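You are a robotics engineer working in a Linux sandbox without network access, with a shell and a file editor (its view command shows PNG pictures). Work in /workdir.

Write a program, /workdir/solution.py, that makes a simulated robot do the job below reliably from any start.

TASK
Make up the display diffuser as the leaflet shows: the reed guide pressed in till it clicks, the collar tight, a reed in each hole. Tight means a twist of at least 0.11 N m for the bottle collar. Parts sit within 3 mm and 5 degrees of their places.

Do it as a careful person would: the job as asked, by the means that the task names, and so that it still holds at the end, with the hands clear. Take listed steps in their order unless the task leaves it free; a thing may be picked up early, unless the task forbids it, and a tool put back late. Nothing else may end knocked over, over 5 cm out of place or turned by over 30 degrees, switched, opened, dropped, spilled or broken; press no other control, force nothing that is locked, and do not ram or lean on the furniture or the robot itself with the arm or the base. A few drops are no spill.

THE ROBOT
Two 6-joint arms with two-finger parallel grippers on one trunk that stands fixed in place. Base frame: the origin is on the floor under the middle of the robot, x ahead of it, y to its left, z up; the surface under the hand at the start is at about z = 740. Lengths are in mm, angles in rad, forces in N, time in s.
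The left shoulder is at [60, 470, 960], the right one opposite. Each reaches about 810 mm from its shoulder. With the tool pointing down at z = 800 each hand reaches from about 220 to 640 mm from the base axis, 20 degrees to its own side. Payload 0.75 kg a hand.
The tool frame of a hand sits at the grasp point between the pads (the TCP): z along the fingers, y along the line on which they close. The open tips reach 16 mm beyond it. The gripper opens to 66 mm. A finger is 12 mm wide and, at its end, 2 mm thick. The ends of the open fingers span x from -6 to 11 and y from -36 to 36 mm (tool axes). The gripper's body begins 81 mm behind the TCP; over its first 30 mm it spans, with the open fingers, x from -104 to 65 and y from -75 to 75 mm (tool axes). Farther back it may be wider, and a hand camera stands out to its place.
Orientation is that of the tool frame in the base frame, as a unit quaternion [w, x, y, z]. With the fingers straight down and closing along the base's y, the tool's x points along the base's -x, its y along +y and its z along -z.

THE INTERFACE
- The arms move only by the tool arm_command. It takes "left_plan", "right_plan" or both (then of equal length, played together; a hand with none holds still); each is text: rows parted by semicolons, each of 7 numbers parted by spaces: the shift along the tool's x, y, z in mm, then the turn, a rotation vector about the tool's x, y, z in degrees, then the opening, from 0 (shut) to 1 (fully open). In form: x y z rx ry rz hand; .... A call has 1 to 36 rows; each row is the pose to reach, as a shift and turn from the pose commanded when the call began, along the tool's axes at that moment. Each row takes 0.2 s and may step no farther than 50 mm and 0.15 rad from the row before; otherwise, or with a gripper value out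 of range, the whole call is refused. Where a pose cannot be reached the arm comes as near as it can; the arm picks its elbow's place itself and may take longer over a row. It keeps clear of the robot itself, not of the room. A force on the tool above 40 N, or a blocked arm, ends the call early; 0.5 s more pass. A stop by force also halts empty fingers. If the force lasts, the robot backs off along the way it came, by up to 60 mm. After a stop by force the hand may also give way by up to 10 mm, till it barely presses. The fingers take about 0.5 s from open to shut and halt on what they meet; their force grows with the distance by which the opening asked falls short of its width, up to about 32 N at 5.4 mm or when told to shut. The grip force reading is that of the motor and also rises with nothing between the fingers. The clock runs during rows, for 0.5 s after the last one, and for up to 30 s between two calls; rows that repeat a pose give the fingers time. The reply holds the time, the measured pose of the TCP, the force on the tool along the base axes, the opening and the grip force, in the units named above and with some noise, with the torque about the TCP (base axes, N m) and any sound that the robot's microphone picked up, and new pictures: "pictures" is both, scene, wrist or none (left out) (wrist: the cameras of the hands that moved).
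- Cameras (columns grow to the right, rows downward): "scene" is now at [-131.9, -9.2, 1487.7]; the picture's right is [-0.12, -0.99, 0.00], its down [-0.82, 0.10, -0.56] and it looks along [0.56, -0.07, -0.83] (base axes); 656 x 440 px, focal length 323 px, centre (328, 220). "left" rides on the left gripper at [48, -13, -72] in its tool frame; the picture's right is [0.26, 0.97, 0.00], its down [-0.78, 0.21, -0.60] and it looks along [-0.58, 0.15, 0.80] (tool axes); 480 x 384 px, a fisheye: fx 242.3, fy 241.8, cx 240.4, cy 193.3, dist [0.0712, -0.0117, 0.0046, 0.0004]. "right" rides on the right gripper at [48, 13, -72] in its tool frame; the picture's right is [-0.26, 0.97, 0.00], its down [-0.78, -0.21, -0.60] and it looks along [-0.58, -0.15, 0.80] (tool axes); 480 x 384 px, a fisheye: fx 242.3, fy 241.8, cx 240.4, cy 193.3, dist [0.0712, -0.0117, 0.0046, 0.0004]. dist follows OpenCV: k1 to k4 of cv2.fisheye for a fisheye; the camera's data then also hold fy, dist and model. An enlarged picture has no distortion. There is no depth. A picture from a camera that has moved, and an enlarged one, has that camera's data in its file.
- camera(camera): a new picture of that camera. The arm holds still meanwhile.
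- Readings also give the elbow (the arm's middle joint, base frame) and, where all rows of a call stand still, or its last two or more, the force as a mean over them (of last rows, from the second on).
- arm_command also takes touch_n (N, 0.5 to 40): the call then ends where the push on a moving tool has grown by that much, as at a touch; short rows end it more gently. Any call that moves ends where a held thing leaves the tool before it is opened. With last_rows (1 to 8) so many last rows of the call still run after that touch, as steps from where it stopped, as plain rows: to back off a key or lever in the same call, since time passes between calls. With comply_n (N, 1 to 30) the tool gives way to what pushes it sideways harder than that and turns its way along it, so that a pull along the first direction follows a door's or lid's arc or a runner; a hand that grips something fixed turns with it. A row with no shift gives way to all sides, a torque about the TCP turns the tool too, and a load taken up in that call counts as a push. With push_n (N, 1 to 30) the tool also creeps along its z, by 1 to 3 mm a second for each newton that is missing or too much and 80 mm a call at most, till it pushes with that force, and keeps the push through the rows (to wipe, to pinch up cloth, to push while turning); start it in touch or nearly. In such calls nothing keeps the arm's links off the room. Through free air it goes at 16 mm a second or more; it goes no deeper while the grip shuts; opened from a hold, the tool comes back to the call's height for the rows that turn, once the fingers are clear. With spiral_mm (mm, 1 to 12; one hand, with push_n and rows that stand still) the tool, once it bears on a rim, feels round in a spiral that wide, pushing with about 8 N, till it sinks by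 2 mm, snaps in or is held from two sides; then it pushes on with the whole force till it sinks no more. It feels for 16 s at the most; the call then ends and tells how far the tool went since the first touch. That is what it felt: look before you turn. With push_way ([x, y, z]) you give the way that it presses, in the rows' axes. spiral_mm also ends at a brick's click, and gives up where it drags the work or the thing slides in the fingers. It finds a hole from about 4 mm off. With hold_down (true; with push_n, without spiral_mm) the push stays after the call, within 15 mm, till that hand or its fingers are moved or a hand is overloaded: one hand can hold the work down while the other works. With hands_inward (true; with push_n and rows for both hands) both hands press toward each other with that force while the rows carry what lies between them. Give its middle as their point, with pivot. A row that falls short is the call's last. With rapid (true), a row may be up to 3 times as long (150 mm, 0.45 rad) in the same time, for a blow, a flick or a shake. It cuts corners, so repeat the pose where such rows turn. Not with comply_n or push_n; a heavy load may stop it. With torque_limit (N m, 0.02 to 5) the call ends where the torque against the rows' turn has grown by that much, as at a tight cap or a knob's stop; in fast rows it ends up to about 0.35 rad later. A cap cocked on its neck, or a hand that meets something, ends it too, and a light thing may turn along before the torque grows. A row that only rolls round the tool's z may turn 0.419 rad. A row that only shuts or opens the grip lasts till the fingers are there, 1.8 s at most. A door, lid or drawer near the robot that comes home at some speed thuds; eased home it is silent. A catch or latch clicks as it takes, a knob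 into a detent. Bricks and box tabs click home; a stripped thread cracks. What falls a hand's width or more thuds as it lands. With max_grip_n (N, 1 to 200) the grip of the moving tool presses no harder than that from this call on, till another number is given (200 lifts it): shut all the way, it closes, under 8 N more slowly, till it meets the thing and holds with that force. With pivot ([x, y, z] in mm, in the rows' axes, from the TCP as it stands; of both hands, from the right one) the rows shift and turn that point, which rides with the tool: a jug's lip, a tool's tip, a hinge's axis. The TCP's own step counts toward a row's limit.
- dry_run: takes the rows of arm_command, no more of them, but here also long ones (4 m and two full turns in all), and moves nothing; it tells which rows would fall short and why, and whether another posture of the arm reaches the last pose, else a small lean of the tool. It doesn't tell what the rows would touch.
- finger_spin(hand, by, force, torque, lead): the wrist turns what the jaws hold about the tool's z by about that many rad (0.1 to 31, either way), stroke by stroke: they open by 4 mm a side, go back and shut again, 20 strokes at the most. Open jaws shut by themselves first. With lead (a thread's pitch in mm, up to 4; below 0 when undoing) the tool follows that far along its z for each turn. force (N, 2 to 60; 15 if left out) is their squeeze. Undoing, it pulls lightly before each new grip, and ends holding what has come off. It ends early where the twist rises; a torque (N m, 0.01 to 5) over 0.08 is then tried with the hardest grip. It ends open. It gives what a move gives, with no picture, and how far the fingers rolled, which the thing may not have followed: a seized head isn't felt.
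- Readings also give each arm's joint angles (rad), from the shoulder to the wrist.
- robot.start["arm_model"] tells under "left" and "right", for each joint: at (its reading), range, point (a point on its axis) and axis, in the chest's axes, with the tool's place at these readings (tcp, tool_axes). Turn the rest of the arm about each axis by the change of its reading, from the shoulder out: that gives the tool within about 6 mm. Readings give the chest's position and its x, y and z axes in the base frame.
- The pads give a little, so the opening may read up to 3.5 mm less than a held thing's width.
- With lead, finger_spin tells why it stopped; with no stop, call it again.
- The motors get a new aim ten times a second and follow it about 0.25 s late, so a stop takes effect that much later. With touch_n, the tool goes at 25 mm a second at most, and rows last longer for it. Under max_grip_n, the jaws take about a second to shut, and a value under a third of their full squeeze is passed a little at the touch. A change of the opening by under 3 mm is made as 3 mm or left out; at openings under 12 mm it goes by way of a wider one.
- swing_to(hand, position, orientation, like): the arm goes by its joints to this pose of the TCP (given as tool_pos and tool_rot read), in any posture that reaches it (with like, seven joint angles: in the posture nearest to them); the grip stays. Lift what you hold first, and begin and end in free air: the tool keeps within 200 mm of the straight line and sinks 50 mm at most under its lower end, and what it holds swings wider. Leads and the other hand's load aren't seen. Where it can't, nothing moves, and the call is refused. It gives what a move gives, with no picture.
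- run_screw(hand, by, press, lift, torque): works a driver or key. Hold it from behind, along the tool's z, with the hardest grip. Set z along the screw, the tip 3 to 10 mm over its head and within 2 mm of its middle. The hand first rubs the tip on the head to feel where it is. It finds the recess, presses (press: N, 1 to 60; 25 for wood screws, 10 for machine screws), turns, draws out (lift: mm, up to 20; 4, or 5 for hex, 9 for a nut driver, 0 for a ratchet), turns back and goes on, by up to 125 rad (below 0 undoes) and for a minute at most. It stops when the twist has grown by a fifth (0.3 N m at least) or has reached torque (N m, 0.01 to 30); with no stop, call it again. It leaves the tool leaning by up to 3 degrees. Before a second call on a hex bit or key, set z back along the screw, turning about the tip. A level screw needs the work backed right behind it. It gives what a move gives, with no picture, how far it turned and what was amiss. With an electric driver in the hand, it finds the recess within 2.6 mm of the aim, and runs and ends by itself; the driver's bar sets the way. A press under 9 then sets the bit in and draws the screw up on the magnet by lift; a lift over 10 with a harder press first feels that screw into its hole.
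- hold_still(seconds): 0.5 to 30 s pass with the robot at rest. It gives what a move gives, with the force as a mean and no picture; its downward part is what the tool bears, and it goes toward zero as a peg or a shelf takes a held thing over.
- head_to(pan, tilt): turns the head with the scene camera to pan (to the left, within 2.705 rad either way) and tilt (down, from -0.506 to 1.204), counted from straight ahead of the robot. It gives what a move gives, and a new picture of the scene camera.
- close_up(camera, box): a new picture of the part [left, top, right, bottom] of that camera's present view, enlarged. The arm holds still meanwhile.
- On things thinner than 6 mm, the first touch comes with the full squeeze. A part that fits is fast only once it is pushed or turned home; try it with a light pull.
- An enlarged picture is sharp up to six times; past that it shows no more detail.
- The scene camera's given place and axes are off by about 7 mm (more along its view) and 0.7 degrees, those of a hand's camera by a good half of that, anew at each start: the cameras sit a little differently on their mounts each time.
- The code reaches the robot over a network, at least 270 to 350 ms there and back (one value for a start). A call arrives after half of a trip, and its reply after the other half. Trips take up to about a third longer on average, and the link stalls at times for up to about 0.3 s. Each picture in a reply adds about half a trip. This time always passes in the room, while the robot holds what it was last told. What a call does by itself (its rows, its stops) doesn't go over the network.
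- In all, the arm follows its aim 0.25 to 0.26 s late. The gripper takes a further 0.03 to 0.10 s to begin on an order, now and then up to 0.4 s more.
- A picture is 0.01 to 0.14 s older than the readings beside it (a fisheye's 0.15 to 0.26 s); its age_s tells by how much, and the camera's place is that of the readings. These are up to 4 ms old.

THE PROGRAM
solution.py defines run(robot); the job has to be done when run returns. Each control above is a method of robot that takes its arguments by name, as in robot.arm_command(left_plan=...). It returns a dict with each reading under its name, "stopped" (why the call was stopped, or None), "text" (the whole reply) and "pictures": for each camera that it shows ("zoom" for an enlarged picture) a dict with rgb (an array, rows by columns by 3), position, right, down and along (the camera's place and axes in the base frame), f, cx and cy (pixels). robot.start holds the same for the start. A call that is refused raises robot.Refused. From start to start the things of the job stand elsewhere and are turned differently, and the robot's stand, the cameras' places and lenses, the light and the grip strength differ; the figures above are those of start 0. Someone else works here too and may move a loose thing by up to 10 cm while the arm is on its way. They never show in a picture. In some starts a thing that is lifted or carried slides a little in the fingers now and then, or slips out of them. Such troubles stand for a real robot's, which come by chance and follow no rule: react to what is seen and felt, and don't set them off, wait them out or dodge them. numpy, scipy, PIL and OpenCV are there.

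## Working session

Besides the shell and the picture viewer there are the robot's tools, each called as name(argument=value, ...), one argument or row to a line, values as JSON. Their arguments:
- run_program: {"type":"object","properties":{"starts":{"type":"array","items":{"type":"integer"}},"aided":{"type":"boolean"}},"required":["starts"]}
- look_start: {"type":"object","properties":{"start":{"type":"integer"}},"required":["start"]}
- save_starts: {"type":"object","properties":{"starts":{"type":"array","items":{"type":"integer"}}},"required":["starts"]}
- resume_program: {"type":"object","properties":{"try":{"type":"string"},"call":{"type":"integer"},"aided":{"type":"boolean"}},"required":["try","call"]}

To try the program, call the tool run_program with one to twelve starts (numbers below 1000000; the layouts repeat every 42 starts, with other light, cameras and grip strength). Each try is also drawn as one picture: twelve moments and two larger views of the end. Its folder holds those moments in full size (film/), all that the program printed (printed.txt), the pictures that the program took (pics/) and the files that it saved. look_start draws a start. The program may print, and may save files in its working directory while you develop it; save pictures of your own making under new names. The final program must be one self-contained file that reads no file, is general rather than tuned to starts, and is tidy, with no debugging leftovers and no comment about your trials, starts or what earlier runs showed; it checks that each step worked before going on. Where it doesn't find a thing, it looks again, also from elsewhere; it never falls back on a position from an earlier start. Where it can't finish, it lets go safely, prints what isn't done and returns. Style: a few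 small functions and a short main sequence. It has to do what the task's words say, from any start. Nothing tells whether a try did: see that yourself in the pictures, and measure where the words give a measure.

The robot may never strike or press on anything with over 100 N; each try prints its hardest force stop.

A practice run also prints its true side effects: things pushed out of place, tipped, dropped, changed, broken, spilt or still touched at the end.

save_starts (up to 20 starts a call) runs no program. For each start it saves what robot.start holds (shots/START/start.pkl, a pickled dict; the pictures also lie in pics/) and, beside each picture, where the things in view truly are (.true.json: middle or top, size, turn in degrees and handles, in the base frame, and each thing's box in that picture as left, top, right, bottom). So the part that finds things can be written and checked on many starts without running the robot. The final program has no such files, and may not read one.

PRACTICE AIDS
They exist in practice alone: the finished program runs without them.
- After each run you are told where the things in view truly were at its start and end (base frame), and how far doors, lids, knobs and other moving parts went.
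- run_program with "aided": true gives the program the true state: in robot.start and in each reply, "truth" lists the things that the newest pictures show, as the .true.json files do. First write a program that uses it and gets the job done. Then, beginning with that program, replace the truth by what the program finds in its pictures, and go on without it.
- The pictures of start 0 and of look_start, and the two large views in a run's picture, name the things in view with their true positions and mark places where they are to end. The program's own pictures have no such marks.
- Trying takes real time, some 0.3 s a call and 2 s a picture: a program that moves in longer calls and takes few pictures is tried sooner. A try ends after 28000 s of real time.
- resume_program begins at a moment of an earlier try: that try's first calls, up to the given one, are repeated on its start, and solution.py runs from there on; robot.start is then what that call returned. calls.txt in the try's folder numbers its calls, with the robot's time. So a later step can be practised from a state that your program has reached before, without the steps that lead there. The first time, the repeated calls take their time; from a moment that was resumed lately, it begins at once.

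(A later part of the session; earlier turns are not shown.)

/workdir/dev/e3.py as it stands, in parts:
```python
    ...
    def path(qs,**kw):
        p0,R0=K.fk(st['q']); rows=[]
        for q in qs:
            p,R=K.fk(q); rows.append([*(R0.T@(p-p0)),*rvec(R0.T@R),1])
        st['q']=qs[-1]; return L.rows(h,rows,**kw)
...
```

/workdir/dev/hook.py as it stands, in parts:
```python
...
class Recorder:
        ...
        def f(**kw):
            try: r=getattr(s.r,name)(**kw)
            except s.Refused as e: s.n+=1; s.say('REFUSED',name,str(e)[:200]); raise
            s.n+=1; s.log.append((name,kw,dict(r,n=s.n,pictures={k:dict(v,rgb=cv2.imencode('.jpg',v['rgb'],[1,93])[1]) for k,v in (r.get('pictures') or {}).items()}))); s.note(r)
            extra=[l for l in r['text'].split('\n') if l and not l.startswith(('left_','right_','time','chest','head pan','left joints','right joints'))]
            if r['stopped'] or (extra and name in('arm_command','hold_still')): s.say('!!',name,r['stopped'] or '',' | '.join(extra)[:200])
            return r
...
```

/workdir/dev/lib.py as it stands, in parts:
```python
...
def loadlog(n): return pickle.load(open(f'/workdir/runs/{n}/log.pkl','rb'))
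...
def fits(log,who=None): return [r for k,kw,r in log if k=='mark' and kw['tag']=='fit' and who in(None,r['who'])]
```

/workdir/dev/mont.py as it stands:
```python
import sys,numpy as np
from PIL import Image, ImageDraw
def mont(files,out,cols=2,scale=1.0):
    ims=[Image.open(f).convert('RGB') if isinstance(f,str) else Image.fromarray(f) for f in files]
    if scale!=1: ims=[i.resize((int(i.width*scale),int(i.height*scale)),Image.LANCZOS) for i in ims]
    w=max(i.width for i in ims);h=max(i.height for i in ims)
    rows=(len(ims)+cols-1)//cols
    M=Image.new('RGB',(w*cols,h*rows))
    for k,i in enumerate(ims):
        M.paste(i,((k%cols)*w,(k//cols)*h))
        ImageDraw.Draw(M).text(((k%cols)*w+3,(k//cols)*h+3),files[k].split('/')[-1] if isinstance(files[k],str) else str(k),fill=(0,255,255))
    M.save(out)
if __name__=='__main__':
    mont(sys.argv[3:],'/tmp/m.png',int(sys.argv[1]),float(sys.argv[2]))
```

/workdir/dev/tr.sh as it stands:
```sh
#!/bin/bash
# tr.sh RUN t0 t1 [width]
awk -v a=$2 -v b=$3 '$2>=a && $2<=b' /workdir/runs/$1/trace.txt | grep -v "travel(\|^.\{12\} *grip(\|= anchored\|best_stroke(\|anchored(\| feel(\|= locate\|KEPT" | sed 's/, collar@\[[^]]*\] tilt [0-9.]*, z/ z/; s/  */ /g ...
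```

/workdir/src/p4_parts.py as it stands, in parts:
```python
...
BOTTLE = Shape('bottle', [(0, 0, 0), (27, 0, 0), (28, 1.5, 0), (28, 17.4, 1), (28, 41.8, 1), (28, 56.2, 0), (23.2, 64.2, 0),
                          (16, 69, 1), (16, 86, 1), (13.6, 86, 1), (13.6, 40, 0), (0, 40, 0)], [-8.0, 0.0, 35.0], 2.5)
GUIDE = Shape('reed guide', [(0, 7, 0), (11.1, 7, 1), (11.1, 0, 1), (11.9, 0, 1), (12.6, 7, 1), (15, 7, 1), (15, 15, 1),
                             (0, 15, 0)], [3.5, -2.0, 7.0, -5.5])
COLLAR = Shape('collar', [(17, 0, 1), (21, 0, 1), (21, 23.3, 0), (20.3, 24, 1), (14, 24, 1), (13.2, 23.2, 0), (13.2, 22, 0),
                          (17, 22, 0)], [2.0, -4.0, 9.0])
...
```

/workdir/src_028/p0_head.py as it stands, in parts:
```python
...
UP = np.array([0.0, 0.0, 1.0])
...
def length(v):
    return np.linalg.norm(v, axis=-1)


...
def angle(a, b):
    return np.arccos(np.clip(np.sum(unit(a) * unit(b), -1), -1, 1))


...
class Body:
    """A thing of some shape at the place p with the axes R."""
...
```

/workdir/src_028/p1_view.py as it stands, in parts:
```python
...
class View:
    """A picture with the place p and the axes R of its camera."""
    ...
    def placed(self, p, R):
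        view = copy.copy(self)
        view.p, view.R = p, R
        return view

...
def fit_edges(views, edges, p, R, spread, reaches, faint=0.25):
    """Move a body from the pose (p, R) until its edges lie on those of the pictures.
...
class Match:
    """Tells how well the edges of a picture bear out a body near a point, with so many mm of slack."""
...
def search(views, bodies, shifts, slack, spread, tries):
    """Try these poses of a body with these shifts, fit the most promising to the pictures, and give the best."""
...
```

```bash
cd /workdir; dev/tr.sh 029_start1 300 470 230
```

```text
 128 311.2 guesses([], collar, 10) -> [collar@[409.1 332.2 757.4] tilt 1.6 m5.1 s0.85 n187, collar@[309. 255.3 763.7] tilt 121.5 m1.6 s0.50 n117]
 128 311.2 inspect(collar@[409.1 332.2 757.4] tilt 1.6 m5.1 s0.85 n187)
 133 323.7 fit inspect 1 collar@[405.4 330.8 761.8] tilt 1.0 m5.6 s0.76 n192 d [-3.8 -1.4 4.4] TRUE [406.0, 330.0, 761.0] tilt 0 yaw 76.0
 133 323.7 fit inspect 1 reed guide@[412. 328.6 748. ] tilt 12.4 m3.0 s0.59 n76 d [ 0.8 0.2 -2.4] TRUE [322.0, 303.0, 748.0] tilt 5 yaw 48.0
 133 323.7 fit inspect 1 collar@[405.5 330.8 761.6] tilt 0.9 m5.7 s0.77 n192 d [ 0. -0. -0.1] TRUE [406.0, 330.0, 761.0] tilt 0 yaw 76.0
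 133 323.7 = inspect collar@[405.5 330.8 761.6] tilt 0.9 m5.7 s0.77 n192
 133 323.7 STEP seat_bottle
 134 323.7 fit find_plinth 1 plinth@[440.1 120.1 756. ] tilt 0.1 m6.0 s0.92 n167 d [-0. 0. -0.] TRUE [440.0, 120.0, 761.0] tilt 0 yaw -90.0
 134 323.7 fetch(bottle, [432.1 110.1 799. ], 0.75)
 134 323.7 locate(bottle)
 134 323.7 take(pick(left cost 0.1 lean 0 grip -8.0), bottle@[509.6 252.8 791.5] tilt 0.5 m4.5 s0.78 n203)
 139 337.0 fit take 1 bottle@[509.9 252.5 791.7] tilt 0.4 m4.3 s0.77 n196 d [ 0.2 -0.3 0.3] TRUE [510.0, 252.0, 792.0] tilt 0 yaw -125.0
 139 337.0 clasp(left, bottle@[509.9 252.5 791.7] tilt 0.4 m4.3 s0.77 n196, bottle@[ 9. 10. 3.] tilt 180.0, z[-0.01 -0. -1. ])
 143 344.8 poise left tries 2 miss [ 0.12 -0.26 0.61] F [-0.2 0.9 2. ] q [-0.44 0.7 1.39 -0.04 1.05 -0.01]
 147 349.1 went [-0.31 -0.04 -6.31] F [0. 0. 1.4] w 66.0
 150 354.5 !! arm_command stopped in row 4 (left hand): the held thing left the tool; the commanded pose is now the measured one stopped in row 4 (left hand): the held thing left the tool; the commanded pose is now the measured on
 151 356.4 check_grip(left)
 153 357.7 fit check_grip 1 bottle@[511.6 255.3 833.4] tilt 4.7 m0.1 s0.40 n121 d [1. 2.6 0.3] TRUE [510.0, 252.0, 794.0] tilt 0 yaw -129.0
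 153 357.7 = fetch left
 153 357.7 lower_into(left, plinth@[440.1 120.1 756. ] tilt 0.1, 17, 17, 13)
 158 365.4 fit misplacement 1 plinth@[440.8 119.2 756. ] tilt 0.1 m5.1 s0.86 n168 d [ 0.8 -1. -0. ] TRUE [441.0, 119.0, 761.0] tilt 0 yaw -90.0
 158 365.4 fit misplacement 1 plinth@[441.1 119.5 755.6] tilt 0.1 m2.7 s0.96 n83 d [ 0.3 0.3 -0.4] TRUE [441.0, 119.0, 761.0] tilt 0 yaw -90.0
 158 365.4 fit misplacement 1 plinth@[440.8 119.2 756. ] tilt 0.1 m2.7 s0.98 n83 d [-0. -0. -0.] TRUE [441.0, 119.0, 761.0] tilt 0 yaw -90.0
 158 365.4 fit lower_into 2 bottle@[445.1 117.3 850.6] tilt 1.9 m0.1 s0.33 n209 d [ 1.5 -0.9 -0.4] TRUE [443.0, 118.0, 811.0] tilt 2 yaw -127.0
 160 370.9 !! arm_command stopped in row 6 (left hand): the force on the tool passed its limit at 66 N (the readings are from after the stop); the commanded pose is now the measured one stops so far: 1, the hardest at 66 N | stopp
 161 372.8 !! hold_still stops so far: 1, the hardest at 66 N
 161 372.8 poise left tries 3 miss [12.57 -5.11 22.26] F [-0.3 0.2 -1.9] q [-0.73 0.69 1.25 -0.03 1.14 -0.35]
 163 374.6 !! hold_still stops so far: 1, the hardest at 66 N
 164 374.6 fit misplacement 1 plinth@[441.6 117.9 756. ] tilt 0.1 m5.2 s0.85 n168 d [ 0.8 -1.2 -0. ] TRUE [441.0, 118.0, 761.0] tilt 0 yaw -90.0
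 164 374.6 fit misplacement 1 plinth@[441.1 118.3 756.3] tilt 0.1 m2.8 s0.90 n93 d [-0.5 0.4 0.3] TRUE [441.0, 118.0, 761.0] tilt 0 yaw -90.0
 164 374.6 fit misplacement 1 plinth@[441.6 117.9 756. ] tilt 0.1 m2.8 s0.91 n91 d [-0. -0. -0.] TRUE [441.0, 118.0, 761.0] tilt 0 yaw -90.0
 164 374.6 fit lower_into 2 bottle@[447.6 119.4 844.5] tilt 4.6 m-0.1 s0.29 n209 d [-4.6 4.2 1.2] TRUE [447.0, 116.0, 803.0] tilt 11 yaw -126.0
 165 378.2 !! arm_command stops so far: 1, the hardest at 66 N
 166 380.3 !! arm_command stops so far: 1, the hardest at 66 N
 167 382.3 !! arm_command stopped in row 6 (left hand): the force on the tool passed its limit at 41 N (the readings are from after the stop); the commanded pose is now the measured one stops so far: 2, the hardest at 66 N | stopp
 168 384.1 !! hold_still stops so far: 2, the hardest at 66 N
 168 384.1 poise left tries 4 miss [ 8.41 -2.87 21.1 ] F [-1.5 1.4 -0.2] q [-0.73 0.69 1.24 -0.03 1.16 -0.36]
 170 386.0 !! hold_still stops so far: 2, the hardest at 66 N
 171 386.0 fit misplacement 1 plinth@[439.3 119.8 756. ] tilt 0.1 m5.1 s0.76 n168 d [-2.3 1.8 -0. ] TRUE [439.0, 120.0, 761.0] tilt 0 yaw -91.0
 171 386.0 fit misplacement 1 plinth@[439.2 119.7 755.8] tilt 0.1 m2.8 s0.84 n90 d [-0.1 -0.1 -0.2] TRUE [439.0, 120.0, 761.0] tilt 0 yaw -91.0
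 171 386.0 fit misplacement 1 plinth@[439.3 119.8 756. ] tilt 0.1 m2.8 s0.86 n90 d [ 0. -0. -0.] TRUE [439.0, 120.0, 761.0] tilt 0 yaw -91.0
 171 386.0 fit lower_into 2 bottle@[443.4 115.2 842.5] tilt 4.5 m0.2 s0.31 n215 d [-5.6 -0.8 0.3] TRUE [444.0, 117.0, 802.0] tilt 10 yaw -126.0
 172 389.6 !! arm_command stops so far: 2, the hardest at 66 N
 173 391.7 !! arm_command stops so far: 2, the hardest at 66 N
 174 393.6 !! arm_command stopped in row 6 (left hand): the force on the tool passed its limit at 41 N (the readings are from after the stop); the commanded pose is now the measured one stops so far: 3, the hardest at 66 N | stopp
 175 395.4 !! hold_still stops so far: 3, the hardest at 66 N
 175 395.4 poise left tries 4 miss [ 3.46 -2.77 18.58] F [-1.1 1.7 0.3] q [-0.73 0.69 1.27 -0.03 1.16 -0.36]
 177 397.3 !! hold_still stops so far: 3, the hardest at 66 N
 178 397.3 fit misplacement 1 plinth@[440. 119.2 756. ] tilt 0.1 m4.7 s0.70 n164 d [ 0.6 -0.6 -0. ] TRUE [440.0, 119.0, 761.0] tilt 0 yaw -91.0
 178 397.3 fit misplacement 1 plinth@[440. 119.2 756.1] tilt 0.1 m3.0 s0.84 n107 d [0. 0. 0.1] TRUE [440.0, 119.0, 761.0] tilt 0 yaw -91.0
 178 397.3 fit misplacement 1 plinth@[440. 119.2 756. ] tilt 0.1 m3.0 s0.84 n107 d [-0. 0. 0.] TRUE [440.0, 119.0, 761.0] tilt 0 yaw -91.0
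 178 397.3 fit lower_into 2 bottle@[442.6 118.9 836.1] tilt 4.3 m0.7 s0.35 n214 d [ 0.3 1.3 -3.3] TRUE [441.0, 118.0, 799.0] tilt 3 yaw -126.0
 179 400.8 !! arm_command stops so far: 3, the hardest at 66 N
 180 402.8 !! arm_command stops so far: 3, the hardest at 66 N
 181 404.7 !! arm_command stopped in row 6 (left hand): the force on the tool passed its limit at 40 N (the readings are from after the stop); the commanded pose is now the measured one stops so far: 4, the hardest at 66 N | stopp
 182 406.5 !! hold_still stops so far: 4, the hardest at 66 N
 182 406.5 poise left tries 4 miss [ 4.38 -3.38 18. ] F [-1.1 1.3 0.3] q [-0.74 0.69 1.26 -0.03 1.16 -0.36]
 184 408.4 !! hold_still stops so far: 4, the hardest at 66 N
 185 408.4 fit misplacement 1 plinth@[441.4 116.9 756. ] tilt 0.1 m4.8 s0.64 n164 d [ 1.4 -1.3 -0. ] TRUE [441.0, 118.0, 761.0] tilt 0 yaw -91.0
 185 408.4 fit misplacement 1 plinth@[441.3 116.8 756. ] tilt 0.1 m3.1 s0.82 n106 d [-0.1 -0. -0. ] TRUE [441.0, 118.0, 761.0] tilt 0 yaw -91.0
 185 408.4 fit misplacement 1 plinth@[441.4 116.9 756. ] tilt 0.1 m3.1 s0.83 n106 d [ 0. 0. -0.] TRUE [441.0, 118.0, 761.0] tilt 0 yaw -91.0
 185 408.4 fit lower_into 2 bottle@[444.3 116. 838.2] tilt 1.0 m0.5 s0.34 n209 d [ 0.6 0.5 -0.8] TRUE [442.0, 117.0, 799.0] tilt 2 yaw -126.0
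 186 412.0 !! arm_command stops so far: 4, the hardest at 66 N
 187 414.0 !! arm_command stops so far: 4, the hardest at 66 N
 188 415.8 !! arm_command stopped in row 5 (left hand): the force on the tool passed its limit at 47 N (the readings are from after the stop); the commanded pose is now the measured one stops so far: 5, the hardest at 66 N | stopp
 189 417.7 !! hold_still stops so far: 5, the hardest at 66 N
 189 417.7 poise left tries 4 miss [ 3.96 -3.09 17.52] F [-1.8 1.7 0.7] q [-0.74 0.7 1.24 -0.03 1.17 -0.35]
 191 419.6 !! hold_still stops so far: 5, the hardest at 66 N
 192 419.6 fit misplacement 1 plinth@[444. 115.4 756. ] tilt 0.1 m4.6 s0.63 n164 d [ 1.6 -1.4 -0. ] TRUE [443.0, 116.0, 761.0] tilt 0 yaw -91.0
 192 419.6 fit misplacement 1 plinth@[444.1 115.4 756. ] tilt 0.1 m3.1 s0.81 n104 d [0.1 0. 0. ] TRUE [443.0, 116.0, 761.0] tilt 0 yaw -91.0
 192 419.6 fit misplacement 1 plinth@[444. 115.4 756. ] tilt 0.1 m3.1 s0.81 n104 d [-0. -0. 0.] TRUE [443.0, 116.0, 761.0] tilt 0 yaw -91.0
 192 419.6 fit lower_into 2 bottle@[446.9 113.5 835.2] tilt 4.7 m0.6 s0.39 n214 d [ 1.3 -0.8 -3.3] TRUE [444.0, 115.0, 798.0] tilt 1 yaw -126.0
 193 423.2 !! arm_command stops so far: 5, the hardest at 66 N
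 194 425.3 !! arm_command stops so far: 5, the hardest at 66 N
 195 427.2 !! arm_command stopped in row 6 (left hand): the force on the tool passed its limit at 40 N (the readings are from after the stop); the commanded pose is now the measured one stops so far: 6, the hardest at 66 N | stopp
 196 429.1 !! hold_still stops so far: 6, the hardest at 66 N
 196 429.1 poise left tries 4 miss [ 3.12 -2.79 17.19] F [-1.1 1.3 0.2] q [-0.74 0.7 1.24 -0.03 1.17 -0.35]
 198 430.9 !! hold_still stops so far: 6, the hardest at 66 N
 199 430.9 fit misplacement 1 plinth@[445.6 114. 756. ] tilt 0.1 m4.6 s0.61 n164 d [ 1.6 -1.4 -0. ] TRUE [444.0, 115.0, 761.0] tilt 0 yaw -91.0
 199 430.9 fit misplacement 1 plinth@[445.5 114.1 755.8] tilt 0.1 m3.0 s0.76 n103 d [-0.1 0.1 -0.2] TRUE [444.0, 115.0, 761.0] tilt 0 yaw -91.0
 199 430.9 fit misplacement 1 plinth@[445.6 114. 756. ] tilt 0.1 m3.0 s0.77 n103 d [ 0. 0. -0.] TRUE [444.0, 115.0, 761.0] tilt 0 yaw -91.0
 199 430.9 fit lower_into 2 bottle@[447.7 113.2 835. ] tilt 4.8 m1.0 s0.36 n210 d [ 1.1 0. -3.2] TRUE [445.0, 114.0, 798.0] tilt 0 yaw -127.0
 200 434.4 !! arm_command stops so far: 6, the hardest at 66 N
 201 436.4 !! arm_command stops so far: 6, the hardest at 66 N
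 202 438.3 !! arm_command stopped in row 5 (left hand): the force on the tool passed its limit at 46 N (the readings are from after the stop); the commanded pose is now the measured one stops so far: 7, the hardest at 66 N | stopp
 203 440.1 !! hold_still stops so far: 7, the hardest at 66 N
 203 440.1 poise left tries 4 miss [ 3.16 -2.92 17.31] F [-2. 2.3 -0.9] q [-0.73 0.71 1.22 -0.03 1.18 -0.36]
 205 442.0 !! hold_still stops so far: 7, the hardest at 66 N
 206 442.0 fit misplacement 1 plinth@[447.3 112.6 756. ] tilt 0.1 m4.6 s0.70 n164 d [ 1.7 -1.4 -0. ] TRUE [446.0, 113.0, 761.0] tilt 0 yaw -91.0
 206 442.0 fit misplacement 1 plinth@[447.1 112.4 756. ] tilt 0.1 m3.0 s0.78 n103 d [-0.2 -0.2 0. ] TRUE [446.0, 113.0, 761.0] tilt 0 yaw -91.0
 206 442.0 fit misplacement 1 plinth@[447.3 112.6 756. ] tilt 0.1 m3.0 s0.78 n102 d [ 0. 0. -0.] TRUE [446.0, 113.0, 761.0] tilt 0 yaw -91.0
 206 442.0 fit lower_into 2 bottle@[449.7 111.7 834.8] tilt 4.2 m0.4 s0.40 n210 d [ 1.3 -0.1 -3.4] TRUE [447.0, 113.0, 798.0] tilt 0 yaw -126.0
 207 445.6 !! arm_command stops so far: 7, the hardest at 66 N
 208 447.7 !! arm_command stops so far: 7, the hardest at 66 N
 209 449.6 !! arm_command stopped in row 6 (left hand): the force on the tool passed its limit at 42 N (the readings are from after the stop); the commanded pose is now the measured one stops so far: 8, the hardest at 66 N | stopp
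 210 451.4 !! hold_still stops so far: 8, the hardest at 66 N
 210 451.4 poise left tries 4 miss [ 3.78 -2.87 17.34] F [-1.6 0.3 -1.2] q [-0.74 0.72 1.21 -0.03 1.18 -0.35]
 210 451.4 xx lower_into Setback the bottle does not go in
 210 451.4 PRINT Setback: the bottle does not go in
 210 451.4 recover()
 210 451.4 put_down(left, left)
 211 456.3 !! arm_command stops so far: 8, the hardest at 66 N
 212 457.8 !! arm_command stops so far: 8, the hardest at 66 N
 214 460.7 !! arm_command stopped in row 6 (left hand): the force on the tool passed its limit at 45 N (the readings are from after the stop); the commanded pose is now the measured one stops so far: 9, the hardest at 66 N | stopp
 215 462.6 !! hold_still stops so far: 9, the hardest at 66 N
 215 462.6 poise left tries 2 miss [ 8.26 -4.77 35.26] F [-0.8 0.2 2.3] q [-0.46 0.52 1.59 -0.03 0.97 0.05]
 216 463.6 !! arm_command stops so far: 9, the hardest at 66 N
 217 464.7 !! arm_command stops so far: 9, the hardest at 66 N
 218 465.8 !! arm_command stops so far: 9, the hardest at 66 N
 219 466.8 !! arm_command stops so far: 9, the hardest at 66 N
 219 466.8 went [ 1.57 -0.55 -0.13] F [-2.7 1.2 6. ] w 30.4
 219 466.8 let_go(left)
 220 468.1 !! arm_command stops so far: 9, the hardest at 66 N
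 221 469.5 !! arm_command stops so far: 9, the hardest at 66 N
```

```bash
cd /workdir; echo 7; dev/tr.sh 029_start7 440 690 200 | grep -v misplacement | head -60; echo 12; dev/tr.sh 029_start12 440 480 200 | head; grep "inspect reed" runs/029_start12/trace.txt | head -3; echo 16; dev/tr.sh 029_start16 770 803 200 | tail -12
```

```text
7
 204 440.3 fit take 1 reed guide@[ 243.4 -181.7 756.7] tilt 0.4 m4.4 s0.95 n65 d [ 0.6 0.5 -0.5] TRUE [243.0, -181.0, 756.0] tilt 0 yaw 2.0
 204 440.3 clasp(right, reed guide@[ 243.4 -181.7 756.7] tilt 0.4 m4.4 s0.95 n65, reed guide@[ 5. 14. 14.5] tilt 180.0, z[ 0. -0. -1.])
 209 450.2 poise right tries 3 miss [-0.24 0.85 0.02] F [0.4 1.2 2.1] q [ 1.02 0.37 2.14 -0.02 0.62 -1.96]
 213 454.5 went [-0.25 -1. -6.31] F [0. 0.1 2.6] w 45.0
 216 459.0 check_grip(right)
 218 460.3 fit check_grip 1 reed guide@[ 243.6 -180.7 795.9] tilt 0.4 m2.9 s1.00 n43 d [0.3 0.1 0.1] TRUE [243.0, -180.0, 796.0] tilt 0 yaw 2.0
 218 460.3 = fetch right
 218 460.3 lower_into(right, bottle@[340.1 -79.7 799. ] tilt 0.0, 43.00, 6, 2)
 224 473.1 fit lower_into 2 reed guide@[339.9 -79.6 866.5] tilt 1.5 m3.5 s0.67 n69 d [-0.5 0.1 0.8] TRUE [341.0, -80.0, 865.0] tilt 0 yaw -138.0
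 225 476.7 poise right tries 1 miss [-0.26 0.06 -0.37] F [1.6 0.3 0.8] q [ 0.96 0.54 1.44 -0.03 1.15 0.42]
 228 478.6 fit lower_into 2 reed guide@[339.1 -80.2 853.9] tilt 1.3 m3.1 s0.69 n68 d [-0.4 0.2 1.4] TRUE [341.0, -80.0, 851.0] tilt 1 yaw -138.0
 231 486.7 poise right tries 3 miss [-0.18 -0.41 -0.9 ] F [-0.5 -1.3 0.8] q [ 0.96 0.56 1.41 -0.04 1.18 0.42]
 237 493.2 went [ 1.6 1.29 -2.44] F [ 0.8 0. 11.4] w 28.6
 238 495.5 poise right tries 1 miss [ 0.02 0.07 -0.99] F [0.3 0.7 2.3] q [ 0.96 0.57 1.41 -0.04 1.18 0.43]
 241 497.4 fit lower_into 2 reed guide@[339.7 -80.9 851.3] tilt 3.6 m3.2 s0.77 n69 d [ 0.2 -0.4 -0.6] TRUE [341.0, -81.0, 849.0] tilt 2 yaw -138.0
 245 507.5 poise right tries 4 miss [-0.59 0.26 0.78] F [-0.9 0.6 1.3] q [0.95 0.53 1.46 0.01 1.12 0.39]
 248 509.3 fit lower_into 2 reed guide@[339.5 -79.3 854.5] tilt 1.5 m3.4 s0.64 n69 d [-0. -0. -0.2] TRUE [341.0, -79.0, 852.0] tilt 2 yaw -139.0
 253 521.6 poise right tries 5 miss [-0.07 -0.02 -0.37] F [-1.3 -0.4 1.4] q [ 0.95 0.52 1.48 -0.01 1.09 0.41]
 259 528.0 went [ 1.35 0.83 -3.89] F [-0.9 -2.1 7.9] w 28.6
 263 536.5 poise right tries 4 miss [-0.24 -0.09 -0.25] F [-0.4 -1.4 0.7] q [ 0.95 0.52 1.48 -0.01 1.09 0.41]
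 266 538.3 fit lower_into 2 reed guide@[340.2 -79. 853. ] tilt 3.0 m3.3 s0.57 n69 d [ 0.6 0.2 -0.9] TRUE [341.0, -79.0, 852.0] tilt 3 yaw -139.0
 271 545.0 went [ 0.63 0.92 -4. ] F [-0.5 0.5 6.4] w 28.6
 278 560.1 poise right tries 7 miss [ 0.37 -0.34 -1.24] F [-0.1 -0.6 1. ] q [0.95 0.55 1.42 0. 1.17 0.39]
 281 562.0 fit lower_into 2 reed guide@[340.1 -80.2 854.4] tilt 2.9 m3.2 s0.70 n71 d [-0.5 -0.5 1.2] TRUE [341.0, -80.0, 852.0] tilt 0 yaw -139.0
 285 572.0 poise right tries 4 miss [-0.03 0.09 0.46] F [-0.6 0.3 2. ] q [0.94 0.53 1.47 0.01 1.1 0.39]
 288 573.9 fit lower_into 2 reed guide@[340.3 -78.8 854.3] tilt 0.9 m3.4 s0.63 n70 d [-0.1 0.1 -0. ] TRUE [342.0, -78.0, 852.0] tilt 3 yaw -139.0
 293 580.7 went [ 0.67 0.56 -3.91] F [-0.2 0.2 7. ] w 28.6
 296 587.4 poise right tries 3 miss [-0.1 -0.55 -0.24] F [ 0.6 -0.6 1. ] q [0.95 0.52 1.48 0. 1.09 0.39]
 299 589.2 fit lower_into 2 reed guide@[340.7 -78.9 853.7] tilt 3.5 m3.5 s0.74 n68 d [ 0.2 0.5 -0.5] TRUE [342.0, -79.0, 852.0] tilt 4 yaw -139.0
 304 596.0 went [ 1.27 1.12 -3.55] F [-0.2 0.1 8.8] w 28.6
 306 600.7 poise right tries 2 miss [-0.23 0.45 -0.04] F [-0.9 -0.8 2. ] q [ 0.96 0.56 1.42 -0.03 1.17 0.42]
 306 600.7 xx lower_into Setback the reed guide does not go in
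 306 600.7 PRINT Setback: the reed guide does not go in
 306 600.7 recover()
 306 600.7 put_down(right, right)
 310 612.4 poise right tries 1 miss [-1.33 -0.34 -1.08] F [-2.7 0. 1.8] q [ 0.18 0.56 1.82 -0.04 0.76 0.31]
 316 619.0 went [ 1.2 -0. -2.54] F [-7.2 -1.8 12. ] w 28.6
 316 619.0 let_go(right)
 323 631.6 fit find_plinth 1 plinth@[357.2 -79.2 756. ] tilt 0.1 m2.1 s0.51 n150 d [16.7 -0.2 -0. ]
 324 631.6 fit find_plinth 1 plinth@[357.2 -79.3 756. ] tilt 0.1 m2.1 s0.65 n150 d [136.7 119.7 -0. ]
 324 631.6 locate(reed guide)
 324 631.6 inspect(reed guide@[ 470.1 -400.2 751.1] tilt 0.1)
 330 644.6 fit inspect 1 reed guide@[ 471.1 -400.5 749.9] tilt 0.4 m4.2 s1.00 n66 d [ 1. -0.2 -1.2] TRUE [471.0, -402.0, 747.0] tilt 0 yaw -177.0
 330 644.6 fit inspect 1 reed guide@[ 471.1 -400.5 749.9] tilt 0.5 m4.3 s0.99 n67 d [-0. 0. 0.] TRUE [471.0, -402.0, 747.0] tilt 0 yaw -177.0
 330 644.6 fit inspect 1 collar@[ 469.8 -400.5 757.9] tilt 19.6 m1.0 s0.24 n200 d [-1.5 -0.3 2.2] TRUE [200.0, 127.0, 752.0] tilt 0 yaw -98.0
 330 644.6 = inspect reed guide@[ 471.1 -400.5 749.9] tilt 0.5 m4.3 s0.99 n67
 330 644.6 fetch(reed guide, [353.2 -93.1 842.5], 0.45)
 330 644.6 locate(reed guide)
 330 644.6 take(pick(right cost 0.4 lean 0 grip 3.5), reed guide@[ 471.1 -400.5 749.9] tilt 0.5 m4.3 s0.99 n67)
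 335 654.7 fit take 1 reed guide@[ 470.8 -400.6 750. ] tilt 0.4 m4.4 s0.97 n66 d [-0.3 -0.1 0.2] TRUE [471.0, -402.0, 747.0] tilt 0 yaw -177.0
 335 654.7 clasp(right, reed guide@[ 470.8 -400.6 750. ] tilt 0.4 m4.4 s0.97 n66, reed guide@[ 5. 14. 14.5] tilt 180.0, z[ 0.01 0. -1. ])
 338 659.9 poise right tries 1 miss [ 0.19 -0.11 -0.85] F [-1.2 0.4 1.8] q [ 0.17 0.55 1.83 -0.01 0.74 0.21]
 342 664.3 went [ 0.01 0.08 -5.39] F [-1.5 -0.8 1.9] w 44.7
 345 668.8 check_grip(right)
 347 670.2 fit check_grip 1 reed guide@[ 469.3 -401.2 787.9] tilt 0.1 m1.8 s0.90 n41 d [-0.2 -0.6 -0.2] TRUE [470.0, -402.0, 785.0] tilt 0 yaw -177.0
 347 670.2 = fetch right
 347 670.2 lower_into(right, bottle@[357.2 -79.1 799. ] tilt 0.0, 43.00, 6, 2)
 353 683.3 xx anchored Setback the bottle is not where it was
 353 683.3 xx lower_into Setback the bottle is not where it was
 353 683.3 PRINT Setback: the bottle is not where it was
12
 212 457.3 fit take 1 reed guide@[484.1 82.4 764.9] tilt 3.7 m-1.2 s0.03 n75 d [6.6 5.4 7.2] TRUE [466.0, 128.0, 756.0] tilt 0 yaw -57.0
 212 457.3 xx take Setback the reed guide is no longer where it was
 212 457.3 xx fetch Setback the reed guide is no longer where it was
 212 457.3 PRINT Setback: the reed guide is no longer where it was
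 212 457.3 recover()
 219 474.7 fit find_plinth 1 plinth@[439.9 -80.1 756. ] tilt 0.1 m4.1 s0.82 n147 d [-0. 0. -0.]
 219 474.7 locate(reed guide)
 219 474.7 inspect(reed guide@[477.5 77. 757.7] tilt 0.3 m4.9 s0.90 n79)
 124  300.9  = inspect reed guide@[477.5  77.  757.7] tilt 0.3 m4.9 s0.90 n79
 239  522.8  = inspect reed guide@[465.6 129.3 757.9] tilt 0.4 m4.5 s0.97 n67
 273  574.1   = inspect reed guide@[289.8  22.1 748.2] tilt 0.3 m4.3 s1.00 n66
16
 462 796.5 twists [0.1, 0.07, 0.16, 0.24, 0.3, 0.31] drag 0.095 F [ 0.6 -2.2 17.1]
 462 796.5 let_go(left)
 465 800.7 = best_stroke [4.80 z[ 0. 0. -1.]]
 465 800.7 height_on(left, collar, bottle@[389.5 70.9 799. ] tilt 0.0, 41.50)
 468 802.5 fit misplacement 1 bottle@[388.7 70.5 799. ] tilt 0.0 m1.9 s0.63 n100 d [-0.7 -0.4 0. ] TRUE [389.0, 70.0, 798.0] tilt 0 yaw -105.0
 468 802.5 fit misplacement 1 plinth@[389.8 71. 756.7] tilt 0.1 m2.6 s0.84 n75 d [1.7 0.4 0.7] TRUE [390.0, 70.0, 761.0] tilt 0 yaw -91.0
 468 802.5 fit misplacement 1 bottle@[387.7 69.9 799. ] tilt 0.0 m1.2 s0.45 n82 d [-1. -0.6 -0. ] TRUE [389.0, 70.0, 798.0] tilt 0 yaw -105.0
 468 802.5 fit height_on 2 collar@[388. 70.9 840. ] tilt 4.0 m4.4 s0.37 n298 d [-0.8 0.4 -0.5] TRUE [389.0, 70.0, 840.0] tilt 0 yaw 23.0
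 468 802.5 xx height_on Setback the collar does not sit straight on the bottle
 468 802.5 xx tighten Setback the collar does not sit straight on the bottle
 468 802.5 PRINT Setback: the collar does not sit straight on the bottle
 468 802.5 recover()
```

```bash
cd /workdir; for r in runs/02[789]_*; do echo -n "$r: "; grep " bear " $r/trace.txt | awk '{print}' | python3 -c "
import sys,re
L=[l for l in sys.stdin]
out=[];prev=None
for l in L:
    n=int(l.split()[0]); z=float(re.search(r'bear \[([^]]*)\]',l).group(1).split()[2]); f=float(re.search(r'F \[([^]]*)\]',l).group(1).split()[2]); s='snap' in l
    if prev is None or n>prev+1: out.append([])
    out[-1].append((z,f,s)); prev=n
for o in out:
    k=next((i for i,x in enumerate(o) if x[2]),None); print('[z0 %.1f z1 %.1f Fmax %.0f snap %s]'%(o[0][0],o[-1][0],max(x[1] for x in o),k),end=' ')
"; grep -h "height_on 2 reed\|height_on 1 reed" $r/trace.txt | sed 's/.*guide@\[[^ ]* *[^ ]* *//; s/ n[0-9]* d.*TRUE \[[^,]*,[^,]*,/ T/; s/yaw.*//' | tr '\n' '|'; echo; done; grep -h "left the tool" runs/02[789]_*/trace.txt | cut -c1-100
```

```text
runs/027_start0: 
runs/027_start11: [z0 868.9 z1 867.8 Fmax 26 snap 5] 
runs/027_start13: [z0 867.3 z1 866.0 Fmax 29 snap 7] 
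runs/027_start17: [z0 867.6 z1 866.1 Fmax 26 snap 7] 
runs/027_start19: [z0 866.6 z1 865.9 Fmax 27 snap 8] 
runs/027_start3: [z0 866.6 z1 865.2 Fmax 25 snap 6] 
runs/028_start0: [z0 866.9 z1 866.2 Fmax 16 snap 5] 844.2] tilt 0.5 m8.1 s0.80 T 843.0] tilt 0 |843. ] tilt 0.2 m8.1 s0.91 T 842.0] tilt 0 |
runs/028_start10: [z0 866.3 z1 865.0 Fmax 20 snap 6] 843.5] tilt 0.3 m7.8 s0.96 T 843.0] tilt 0 |842.7] tilt 0.4 m7.4 s0.91 T 842.0] tilt 0 |
runs/028_start11: [z0 866.2 z1 865.1 Fmax 19 snap 6] 844.2] tilt 0.2 m7.4 s0.90 T 843.0] tilt 0 |843. ] tilt 0.4 m7.1 s0.92 T 842.0] tilt 0 |
runs/028_start13: [z0 865.7 z1 864.6 Fmax 20 snap 7] 843.6] tilt 0.8 m8.5 s0.90 T 843.0] tilt 0 |842.7] tilt 0.4 m8.1 s0.89 T 842.0] tilt 0 |
runs/028_start14: [z0 869.0 z1 867.7 Fmax 22 snap 10] 843.8] tilt 0.5 m7.7 s0.85 T 843.0] tilt 0 |842.8] tilt 0.3 m7.9 s0.88 T 842.0] tilt 0 |
runs/028_start17: [z0 866.3 z1 865.1 Fmax 20 snap 6] 843.7] tilt 0.8 m8.3 s0.87 T 843.0] tilt 0 |843. ] tilt 0.1 m7.8 s0.90 T 842.0] tilt 0 |
runs/028_start19: [z0 866.8 z1 865.9 Fmax 20 snap 7] 844. ] tilt 1.2 m7.9 s0.93 T 843.0] tilt 0 |842.7] tilt 0.5 m7.1 s0.91 T 842.0] tilt 0 |
runs/028_start2: [z0 868.8 z1 867.4 Fmax 20 snap 8] 843.6] tilt 0.2 m8.4 s0.90 T 843.0] tilt 0 |842.4] tilt 0.2 m7.5 s0.89 T 842.0] tilt 0 |
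runs/028_start3: [z0 866.4 z1 865.9 Fmax 21 snap 7] 843.9] tilt 0.3 m7.6 s0.91 T 843.0] tilt 0 |842.3] tilt 0.6 m7.6 s0.85 T 842.0] tilt 0 |
runs/028_start5: 
runs/028_start7: [z0 865.6 z1 864.5 Fmax 19 snap 6] 843.9] tilt 0.1 m7.7 s0.93 T 843.0] tilt 0 |842.7] tilt 0.3 m7.5 s0.90 T 842.0] tilt 0 |
runs/028_start8: [z0 866.6 z1 865.4 Fmax 18 snap 5] 843. ] tilt 0.9 m7.6 s0.82 T 843.0] tilt 0 |843.2] tilt 1.4 m7.5 s0.93 T 842.0] tilt 0 |
runs/029_start1: [z0 866.2 z1 865.1 Fmax 17 snap 5] 843.4] tilt 0.4 m7.8 s0.90 T 843.0] tilt 0 |842.9] tilt 2.0 m7.7 s0.74 T 842.0] tilt 0 |
runs/029_start10: [z0 866.1 z1 865.1 Fmax 24 snap 8] 844. ] tilt 0.2 m7.7 s0.94 T 843.0] tilt 0 |842.3] tilt 0.5 m7.3 s0.91 T 842.0] tilt 0 |
runs/029_start12: [z0 867.3 z1 865.9 Fmax 20 snap 8] 843.8] tilt 0.2 m8.0 s0.90 T 843.0] tilt 0 |842.5] tilt 0.1 m8.1 s0.90 T 842.0] tilt 0 |
runs/029_start15: [z0 865.1 z1 864.1 Fmax 17 snap 4] 845. ] tilt 0.1 m7.8 s0.94 T 843.0] tilt 0 |842.7] tilt 0.3 m7.2 s0.84 T 842.0] tilt 0 |
runs/029_start16: [z0 865.8 z1 865.0 Fmax 18 snap 6] 843.3] tilt 0.9 m7.5 s0.89 T 843.0] tilt 0 |842.6] tilt 0.6 m7.3 s0.90 T 842.0] tilt 0 |
runs/029_start18: [z0 865.5 z1 864.7 Fmax 17 snap 4] 843.5] tilt 2.6 m6.5 s0.60 T 843.0] tilt 0 |843.8] tilt 2.3 m6.5 s0.77 T 842.0] tilt 0 |
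runs/029_start19: [z0 867.2 z1 866.4 Fmax 19 snap 7] 843.7] tilt 0.8 m8.0 s0.95 T 843.0] tilt 0 |842.4] tilt 0.2 m7.4 s0.91 T 842.0] tilt 0 |
runs/029_start4: [z0 868.0 z1 867.0 Fmax 16 snap 5] 843.7] tilt 0.2 m7.1 s0.89 T 843.0] tilt 0 |842.5] tilt 0.1 m7.2 s0.89 T 842.0] tilt 0 |
runs/029_start5: [z0 865.7 z1 864.6 Fmax 19 snap 6] -130.9  844. ] tilt 0.4 m7.4 s0.85 T 843.0] tilt 0 |-130.   842.9] tilt 0.2 m7.7 s0.90 T 842.0] tilt 0 |
runs/029_start6: [z0 871.6 z1 871.0 Fmax 36 snap None] 845.4] tilt 4.2 m4.7 s0.57 T 846.0] tilt 29 |845.4] tilt 7.0 m4.6 s0.42 T 846.0] tilt 30 |
runs/029_start7: [z0 865.4 z1 864.1 Fmax 19 snap 6] 844. ] tilt 0.3 m7.4 s0.93 T 843.0] tilt 0 |842.4] tilt 5.1 m7.1 s0.61 T 842.0] tilt 0 |
runs/029_start9: [z0 866.6 z1 865.5 Fmax 21 snap 7] -130.2  843.7] tilt 0.2 m8.5 s0.94 T 843.0] tilt 0 |-129.7  842.8] tilt 0.2 m7.6 s0.91 T 842.0] tilt 0 |
 934 1910.1    !! arm_command stopped in row 10 (right hand): the held thing left the tool; the comm
 150  354.5   !! arm_command stopped in row 4 (left hand): the held thing left the tool; the command
```

```bash
cd /workdir/dev; cat > t57.py <<'E'
from lib import *
NAMES={'bottle':'diffuser bottle','reed guide':'reed guide','collar':'bottle collar','plinth':'teak plinth'}
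SH={'bottle':BOTTLE,'reed guide':GUIDE,'collar':COLLAR}
def cands(views, bodies, shifts, slack, spread, tries):
    rough, fine = ([Match(view, bodies[0].p, mm) for view in views] for mm in (slack, 0.3))
    merits = np.array([sum(match.merits(body, shifts) for match in rough) for body in bodies])
    reach = max(3, 1.3 * slack * max(view.f[0] / length(bodies[0].p - view.p) for view in views))
    found=[]
    for k in np.argsort(-merits.max(1))[:tries]:
        body=bodies[k]
        fit = fit_edges(views, body.shape.edges, body.p + shifts[merits[k].argmax()], body.R, spread, np.geomspace(reach, 2, 5))
        body = Body(body.shape, fit.p, fit.R); body.k=k
        body.merit = sum(match.merits(body, np.zeros((1, 3)))[0] for match in fine)
        body.support, body.count = fit.support, fit.count
        found.append(body)
    return found
def extract(runs,whos):
    out=[]
    for run in runs:
        log=loadlog(run)
        for m in fits(log):
            if m['who'] in whos and m['name'] in SH:
                t=m['truth'].get(NAMES[m['name']])
                r=next(r for k,kw,r in log if k!='mark' and r['n']==m['n'])
                if not t or abs(t['t']-r['time'])>3: continue
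                pics=[(list(next(r for k,kw,r in log if k!='mark' and r['n']==n)['pictures'].values())[0],p,R,hid) for n,p,R,hid in m['views']]
                out.append(dict(run=run,n=m['n'],who=m['who'],name=m['name'],p0=m['p0'],R0=m['R0'],p=m['p'],R=m['R'],pics=pics,c=np.array(t['centre'])+m['shift'],tilt=t['tilt']))
    return out
def views_(e):
    out=[]
    for pic,p,R,hid in e['pics']:
        v=View(dict(pic,rgb=cv2.imdecode(pic['rgb'],1))).placed(p,R); v.hidden=np.unpackbits(hid)[:v.hidden.size].reshape(v.hidden.shape); out.append(v)
    return out
if __name__=='__main__':
    runs=[os.path.basename(r) for r in sorted(glob.glob('/workdir/runs/02[89]_*'))]
    E=extract(runs,('check_grip','lower_into','take','height_on','inspect'))
    pickle.dump(E,open('/tmp/E.pkl','wb')); print(len(E))
    import collections
    for key,c in sorted(collections.Counter((e['who'],e['name']) for e in E).items()): print(key,c)
    for e in E:
        tl=np.degrees(angle(e['R'][:,2],UP)); d=e['p']-e['c']
        if e['who']!='inspect' and (abs(tl-e['tilt'])>5 or length(d)>4.5): print(e['run'],e['n'],e['who'],e['name'],'tilt %.0f true %.0f'%(tl,e['tilt']),d.round(1))
E
python3 t57.py; ls -la /tmp/E.pkl
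```

```text
Traceback (most recent call last):
  File "/workdir/dev/t57.py", line 36, in <module>
    E=extract(runs,('check_grip','lower_into','take','height_on','inspect'))
  File "/workdir/dev/t57.py", line 25, in extract
    if not t or abs(t['t']-r['time'])>3: continue
                           ~^^^^^^^^
KeyError: 'time'
ls: cannot access '/tmp/E.pkl': No such file or directory
```

```bash
cd /workdir/dev; sed -i "s/r=next(r for k,kw,r in log if k!='mark' and r\['n'\]==m\['n'\])/r=[r for k,kw,r in log if k!='mark' and r['n']<=m['n'] and 'time' in r][-1]/" t57.py; python3 t57.py; ls -la /tmp/E.pkl
```

```text
1168
('check_grip', 'bottle') 59
('check_grip', 'collar') 36
('check_grip', 'reed guide') 45
('height_on', 'bottle') 23
('height_on', 'collar') 130
('height_on', 'reed guide') 46
('inspect', 'bottle') 158
('inspect', 'collar') 152
('inspect', 'reed guide') 163
('lower_into', 'bottle') 74
('lower_into', 'collar') 50
('lower_into', 'reed guide') 83
('take', 'bottle') 64
('take', 'collar') 38
('take', 'reed guide') 47
028_start10 165 take bottle tilt 4 true 0 [ 42.2 -71.5  -1.3]
028_start13 217 take reed guide tilt 1 true 0 [ 3.  -0.4  3.5]
028_start14 224 check_grip reed guide tilt 96 true 90 [1.3 0.3 1. ]
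028_start14 256 take reed guide tilt 91 true 90 [ 3.8  4.7 -0.7]
028_start14 269 check_grip reed guide tilt 87 true 90 [ 3.9  3.6 -1.4]
028_start19 143 take bottle tilt 5 true 0 [55.9 33.2  6.4]
028_start2 145 take bottle tilt 5 true 0 [ 28.2 -49.   -0.6]
028_start2 374 take bottle tilt 0 true 0 [-2.  -4.7  0. ]
028_start2 387 check_grip bottle tilt 0 true 0 [-1.2 -4.3  0.8]
028_start2 597 lower_into reed guide tilt 6 true 0 [ 0.3  0.9 -7.7]
028_start2 611 lower_into reed guide tilt 4 true 7 [ 2.1 -4.  -4. ]
028_start2 625 lower_into reed guide tilt 4 true 7 [ 4.1 -9.  -3.2]
028_start2 639 lower_into reed guide tilt 4 true 7 [  5.6 -14.4  -2.2]
028_start2 653 lower_into reed guide tilt 4 true 7 [  8.5 -20.    0.1]
028_start2 710 take reed guide tilt 1 true 0 [-6.1  0.1 -2.1]
028_start2 724 check_grip reed guide tilt 1 true 1 [-6.4 -0.8 -2.9]
028_start2 766 take reed guide tilt 0 true 0 [-0.6  3.9  4.2]
028_start2 780 check_grip reed guide tilt 0 true 0 [-0.5  4.5  4.1]
028_start2 802 lower_into reed guide tilt 3 true 1 [ 3.4  3.2 -2.5]
028_start2 807 lower_into reed guide tilt 1 true 3 [ 3.   3.2 -2.3]
028_start2 843 lower_into reed guide tilt 1 true 4 [ 2.8  2.5 -2.8]
028_start2 870 lower_into reed guide tilt 1 true 2 [ 0.6  1.6 -8.1]
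028_start2 912 take reed guide tilt 0 true 0 [-0.1 -9.3 -0.8]
028_start2 924 check_grip reed guide tilt 1 true 1 [-0.3 -9.6 -1.5]
028_start2 965 take reed guide tilt 179 true 180 [ 6.9 -3.6  8.5]
028_start2 977 check_grip reed guide tilt 179 true 180 [ 6.3 -3.4  8.2]
028_start2 1002 take reed guide tilt 90 true 90 [6.3 2.9 3.1]
028_start2 1014 check_grip reed guide tilt 90 true 90 [7.  3.1 3.2]
028_start2 1037 take reed guide tilt 0 true 0 [0.2 3.1 4.4]
028_start2 1049 check_grip reed guide tilt 1 true 1 [-0.   3.4  3.9]
028_start2 1156 take collar tilt 1 true 0 [ 5.2 -8.1 -1. ]
028_start2 1169 check_grip collar tilt 1 true 0 [ 5.2 -7.8 -1.3]
028_start2 1208 take collar tilt 0 true 0 [1.4 3.2 3.9]
028_start2 1221 check_grip collar tilt 0 true 0 [1.8 3.5 3.6]
028_start2 1279 height_on collar tilt 4 true 34 [-3.7  0.8  0.9]
028_start2 1372 take collar tilt 0 true 0 [ 3.5 -3.8  1.2]
028_start2 1385 check_grip collar tilt 1 true 1 [ 4.1 -3.6  1.7]
028_start7 275 take collar tilt 6 true 0 [-1.6  0.4 -0.4]
028_start8 420 check_grip collar tilt 9 true 34 [-4.1 -0.2 -4. ]
029_start1 153 check_grip bottle tilt 5 true 0 [ 1.6  3.3 39.4]
029_start1 158 lower_into bottle tilt 2 true 2 [ 2.1 -0.7 39.6]
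029_start1 164 lower_into bottle tilt 5 true 11 [ 0.6  3.4 41.5]
029_start1 171 lower_into bottle tilt 4 true 10 [-0.6 -1.8 40.5]
029_start1 178 lower_into bottle tilt 4 true 3 [ 1.6  0.9 37.1]
029_start1 185 lower_into bottle tilt 1 true 2 [ 2.3 -1.  39.2]
029_start1 192 lower_into bottle tilt 5 true 1 [ 2.9 -1.5 37.2]
029_start1 199 lower_into bottle tilt 5 true 0 [ 2.7 -0.8 37. ]
029_start1 206 lower_into bottle tilt 4 true 0 [ 2.7 -1.3 36.8]
029_start12 212 take reed guide tilt 4 true 0 [ 18.1 -45.6   8.9]
029_start6 204 take reed guide tilt 17 true 0 [ 0.3 -0.  -1. ]
029_start6 236 check_grip reed guide tilt 16 true 0 [-0.4  0.2 -0.6]
029_start6 242 lower_into reed guide tilt 4 true 17 [ 0.9 -0.6 -0.5]
029_start6 250 lower_into reed guide tilt 4 true 19 [ 0.8 -0.2 -0.6]
029_start6 270 height_on reed guide tilt 4 true 29 [ 1.9  0.  -0.6]
029_start6 298 height_on reed guide tilt 7 true 30 [-0.5  1.1 -0.6]
029_start7 443 height_on reed guide tilt 5 true 0 [1.1 0.8 0.4]
029_start7 455 take collar tilt 5 true 0 [-2.2  0.3  0.9]
-rw-r--r-- 1 agent agent 106706605 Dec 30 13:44 /tmp/E.pkl
```

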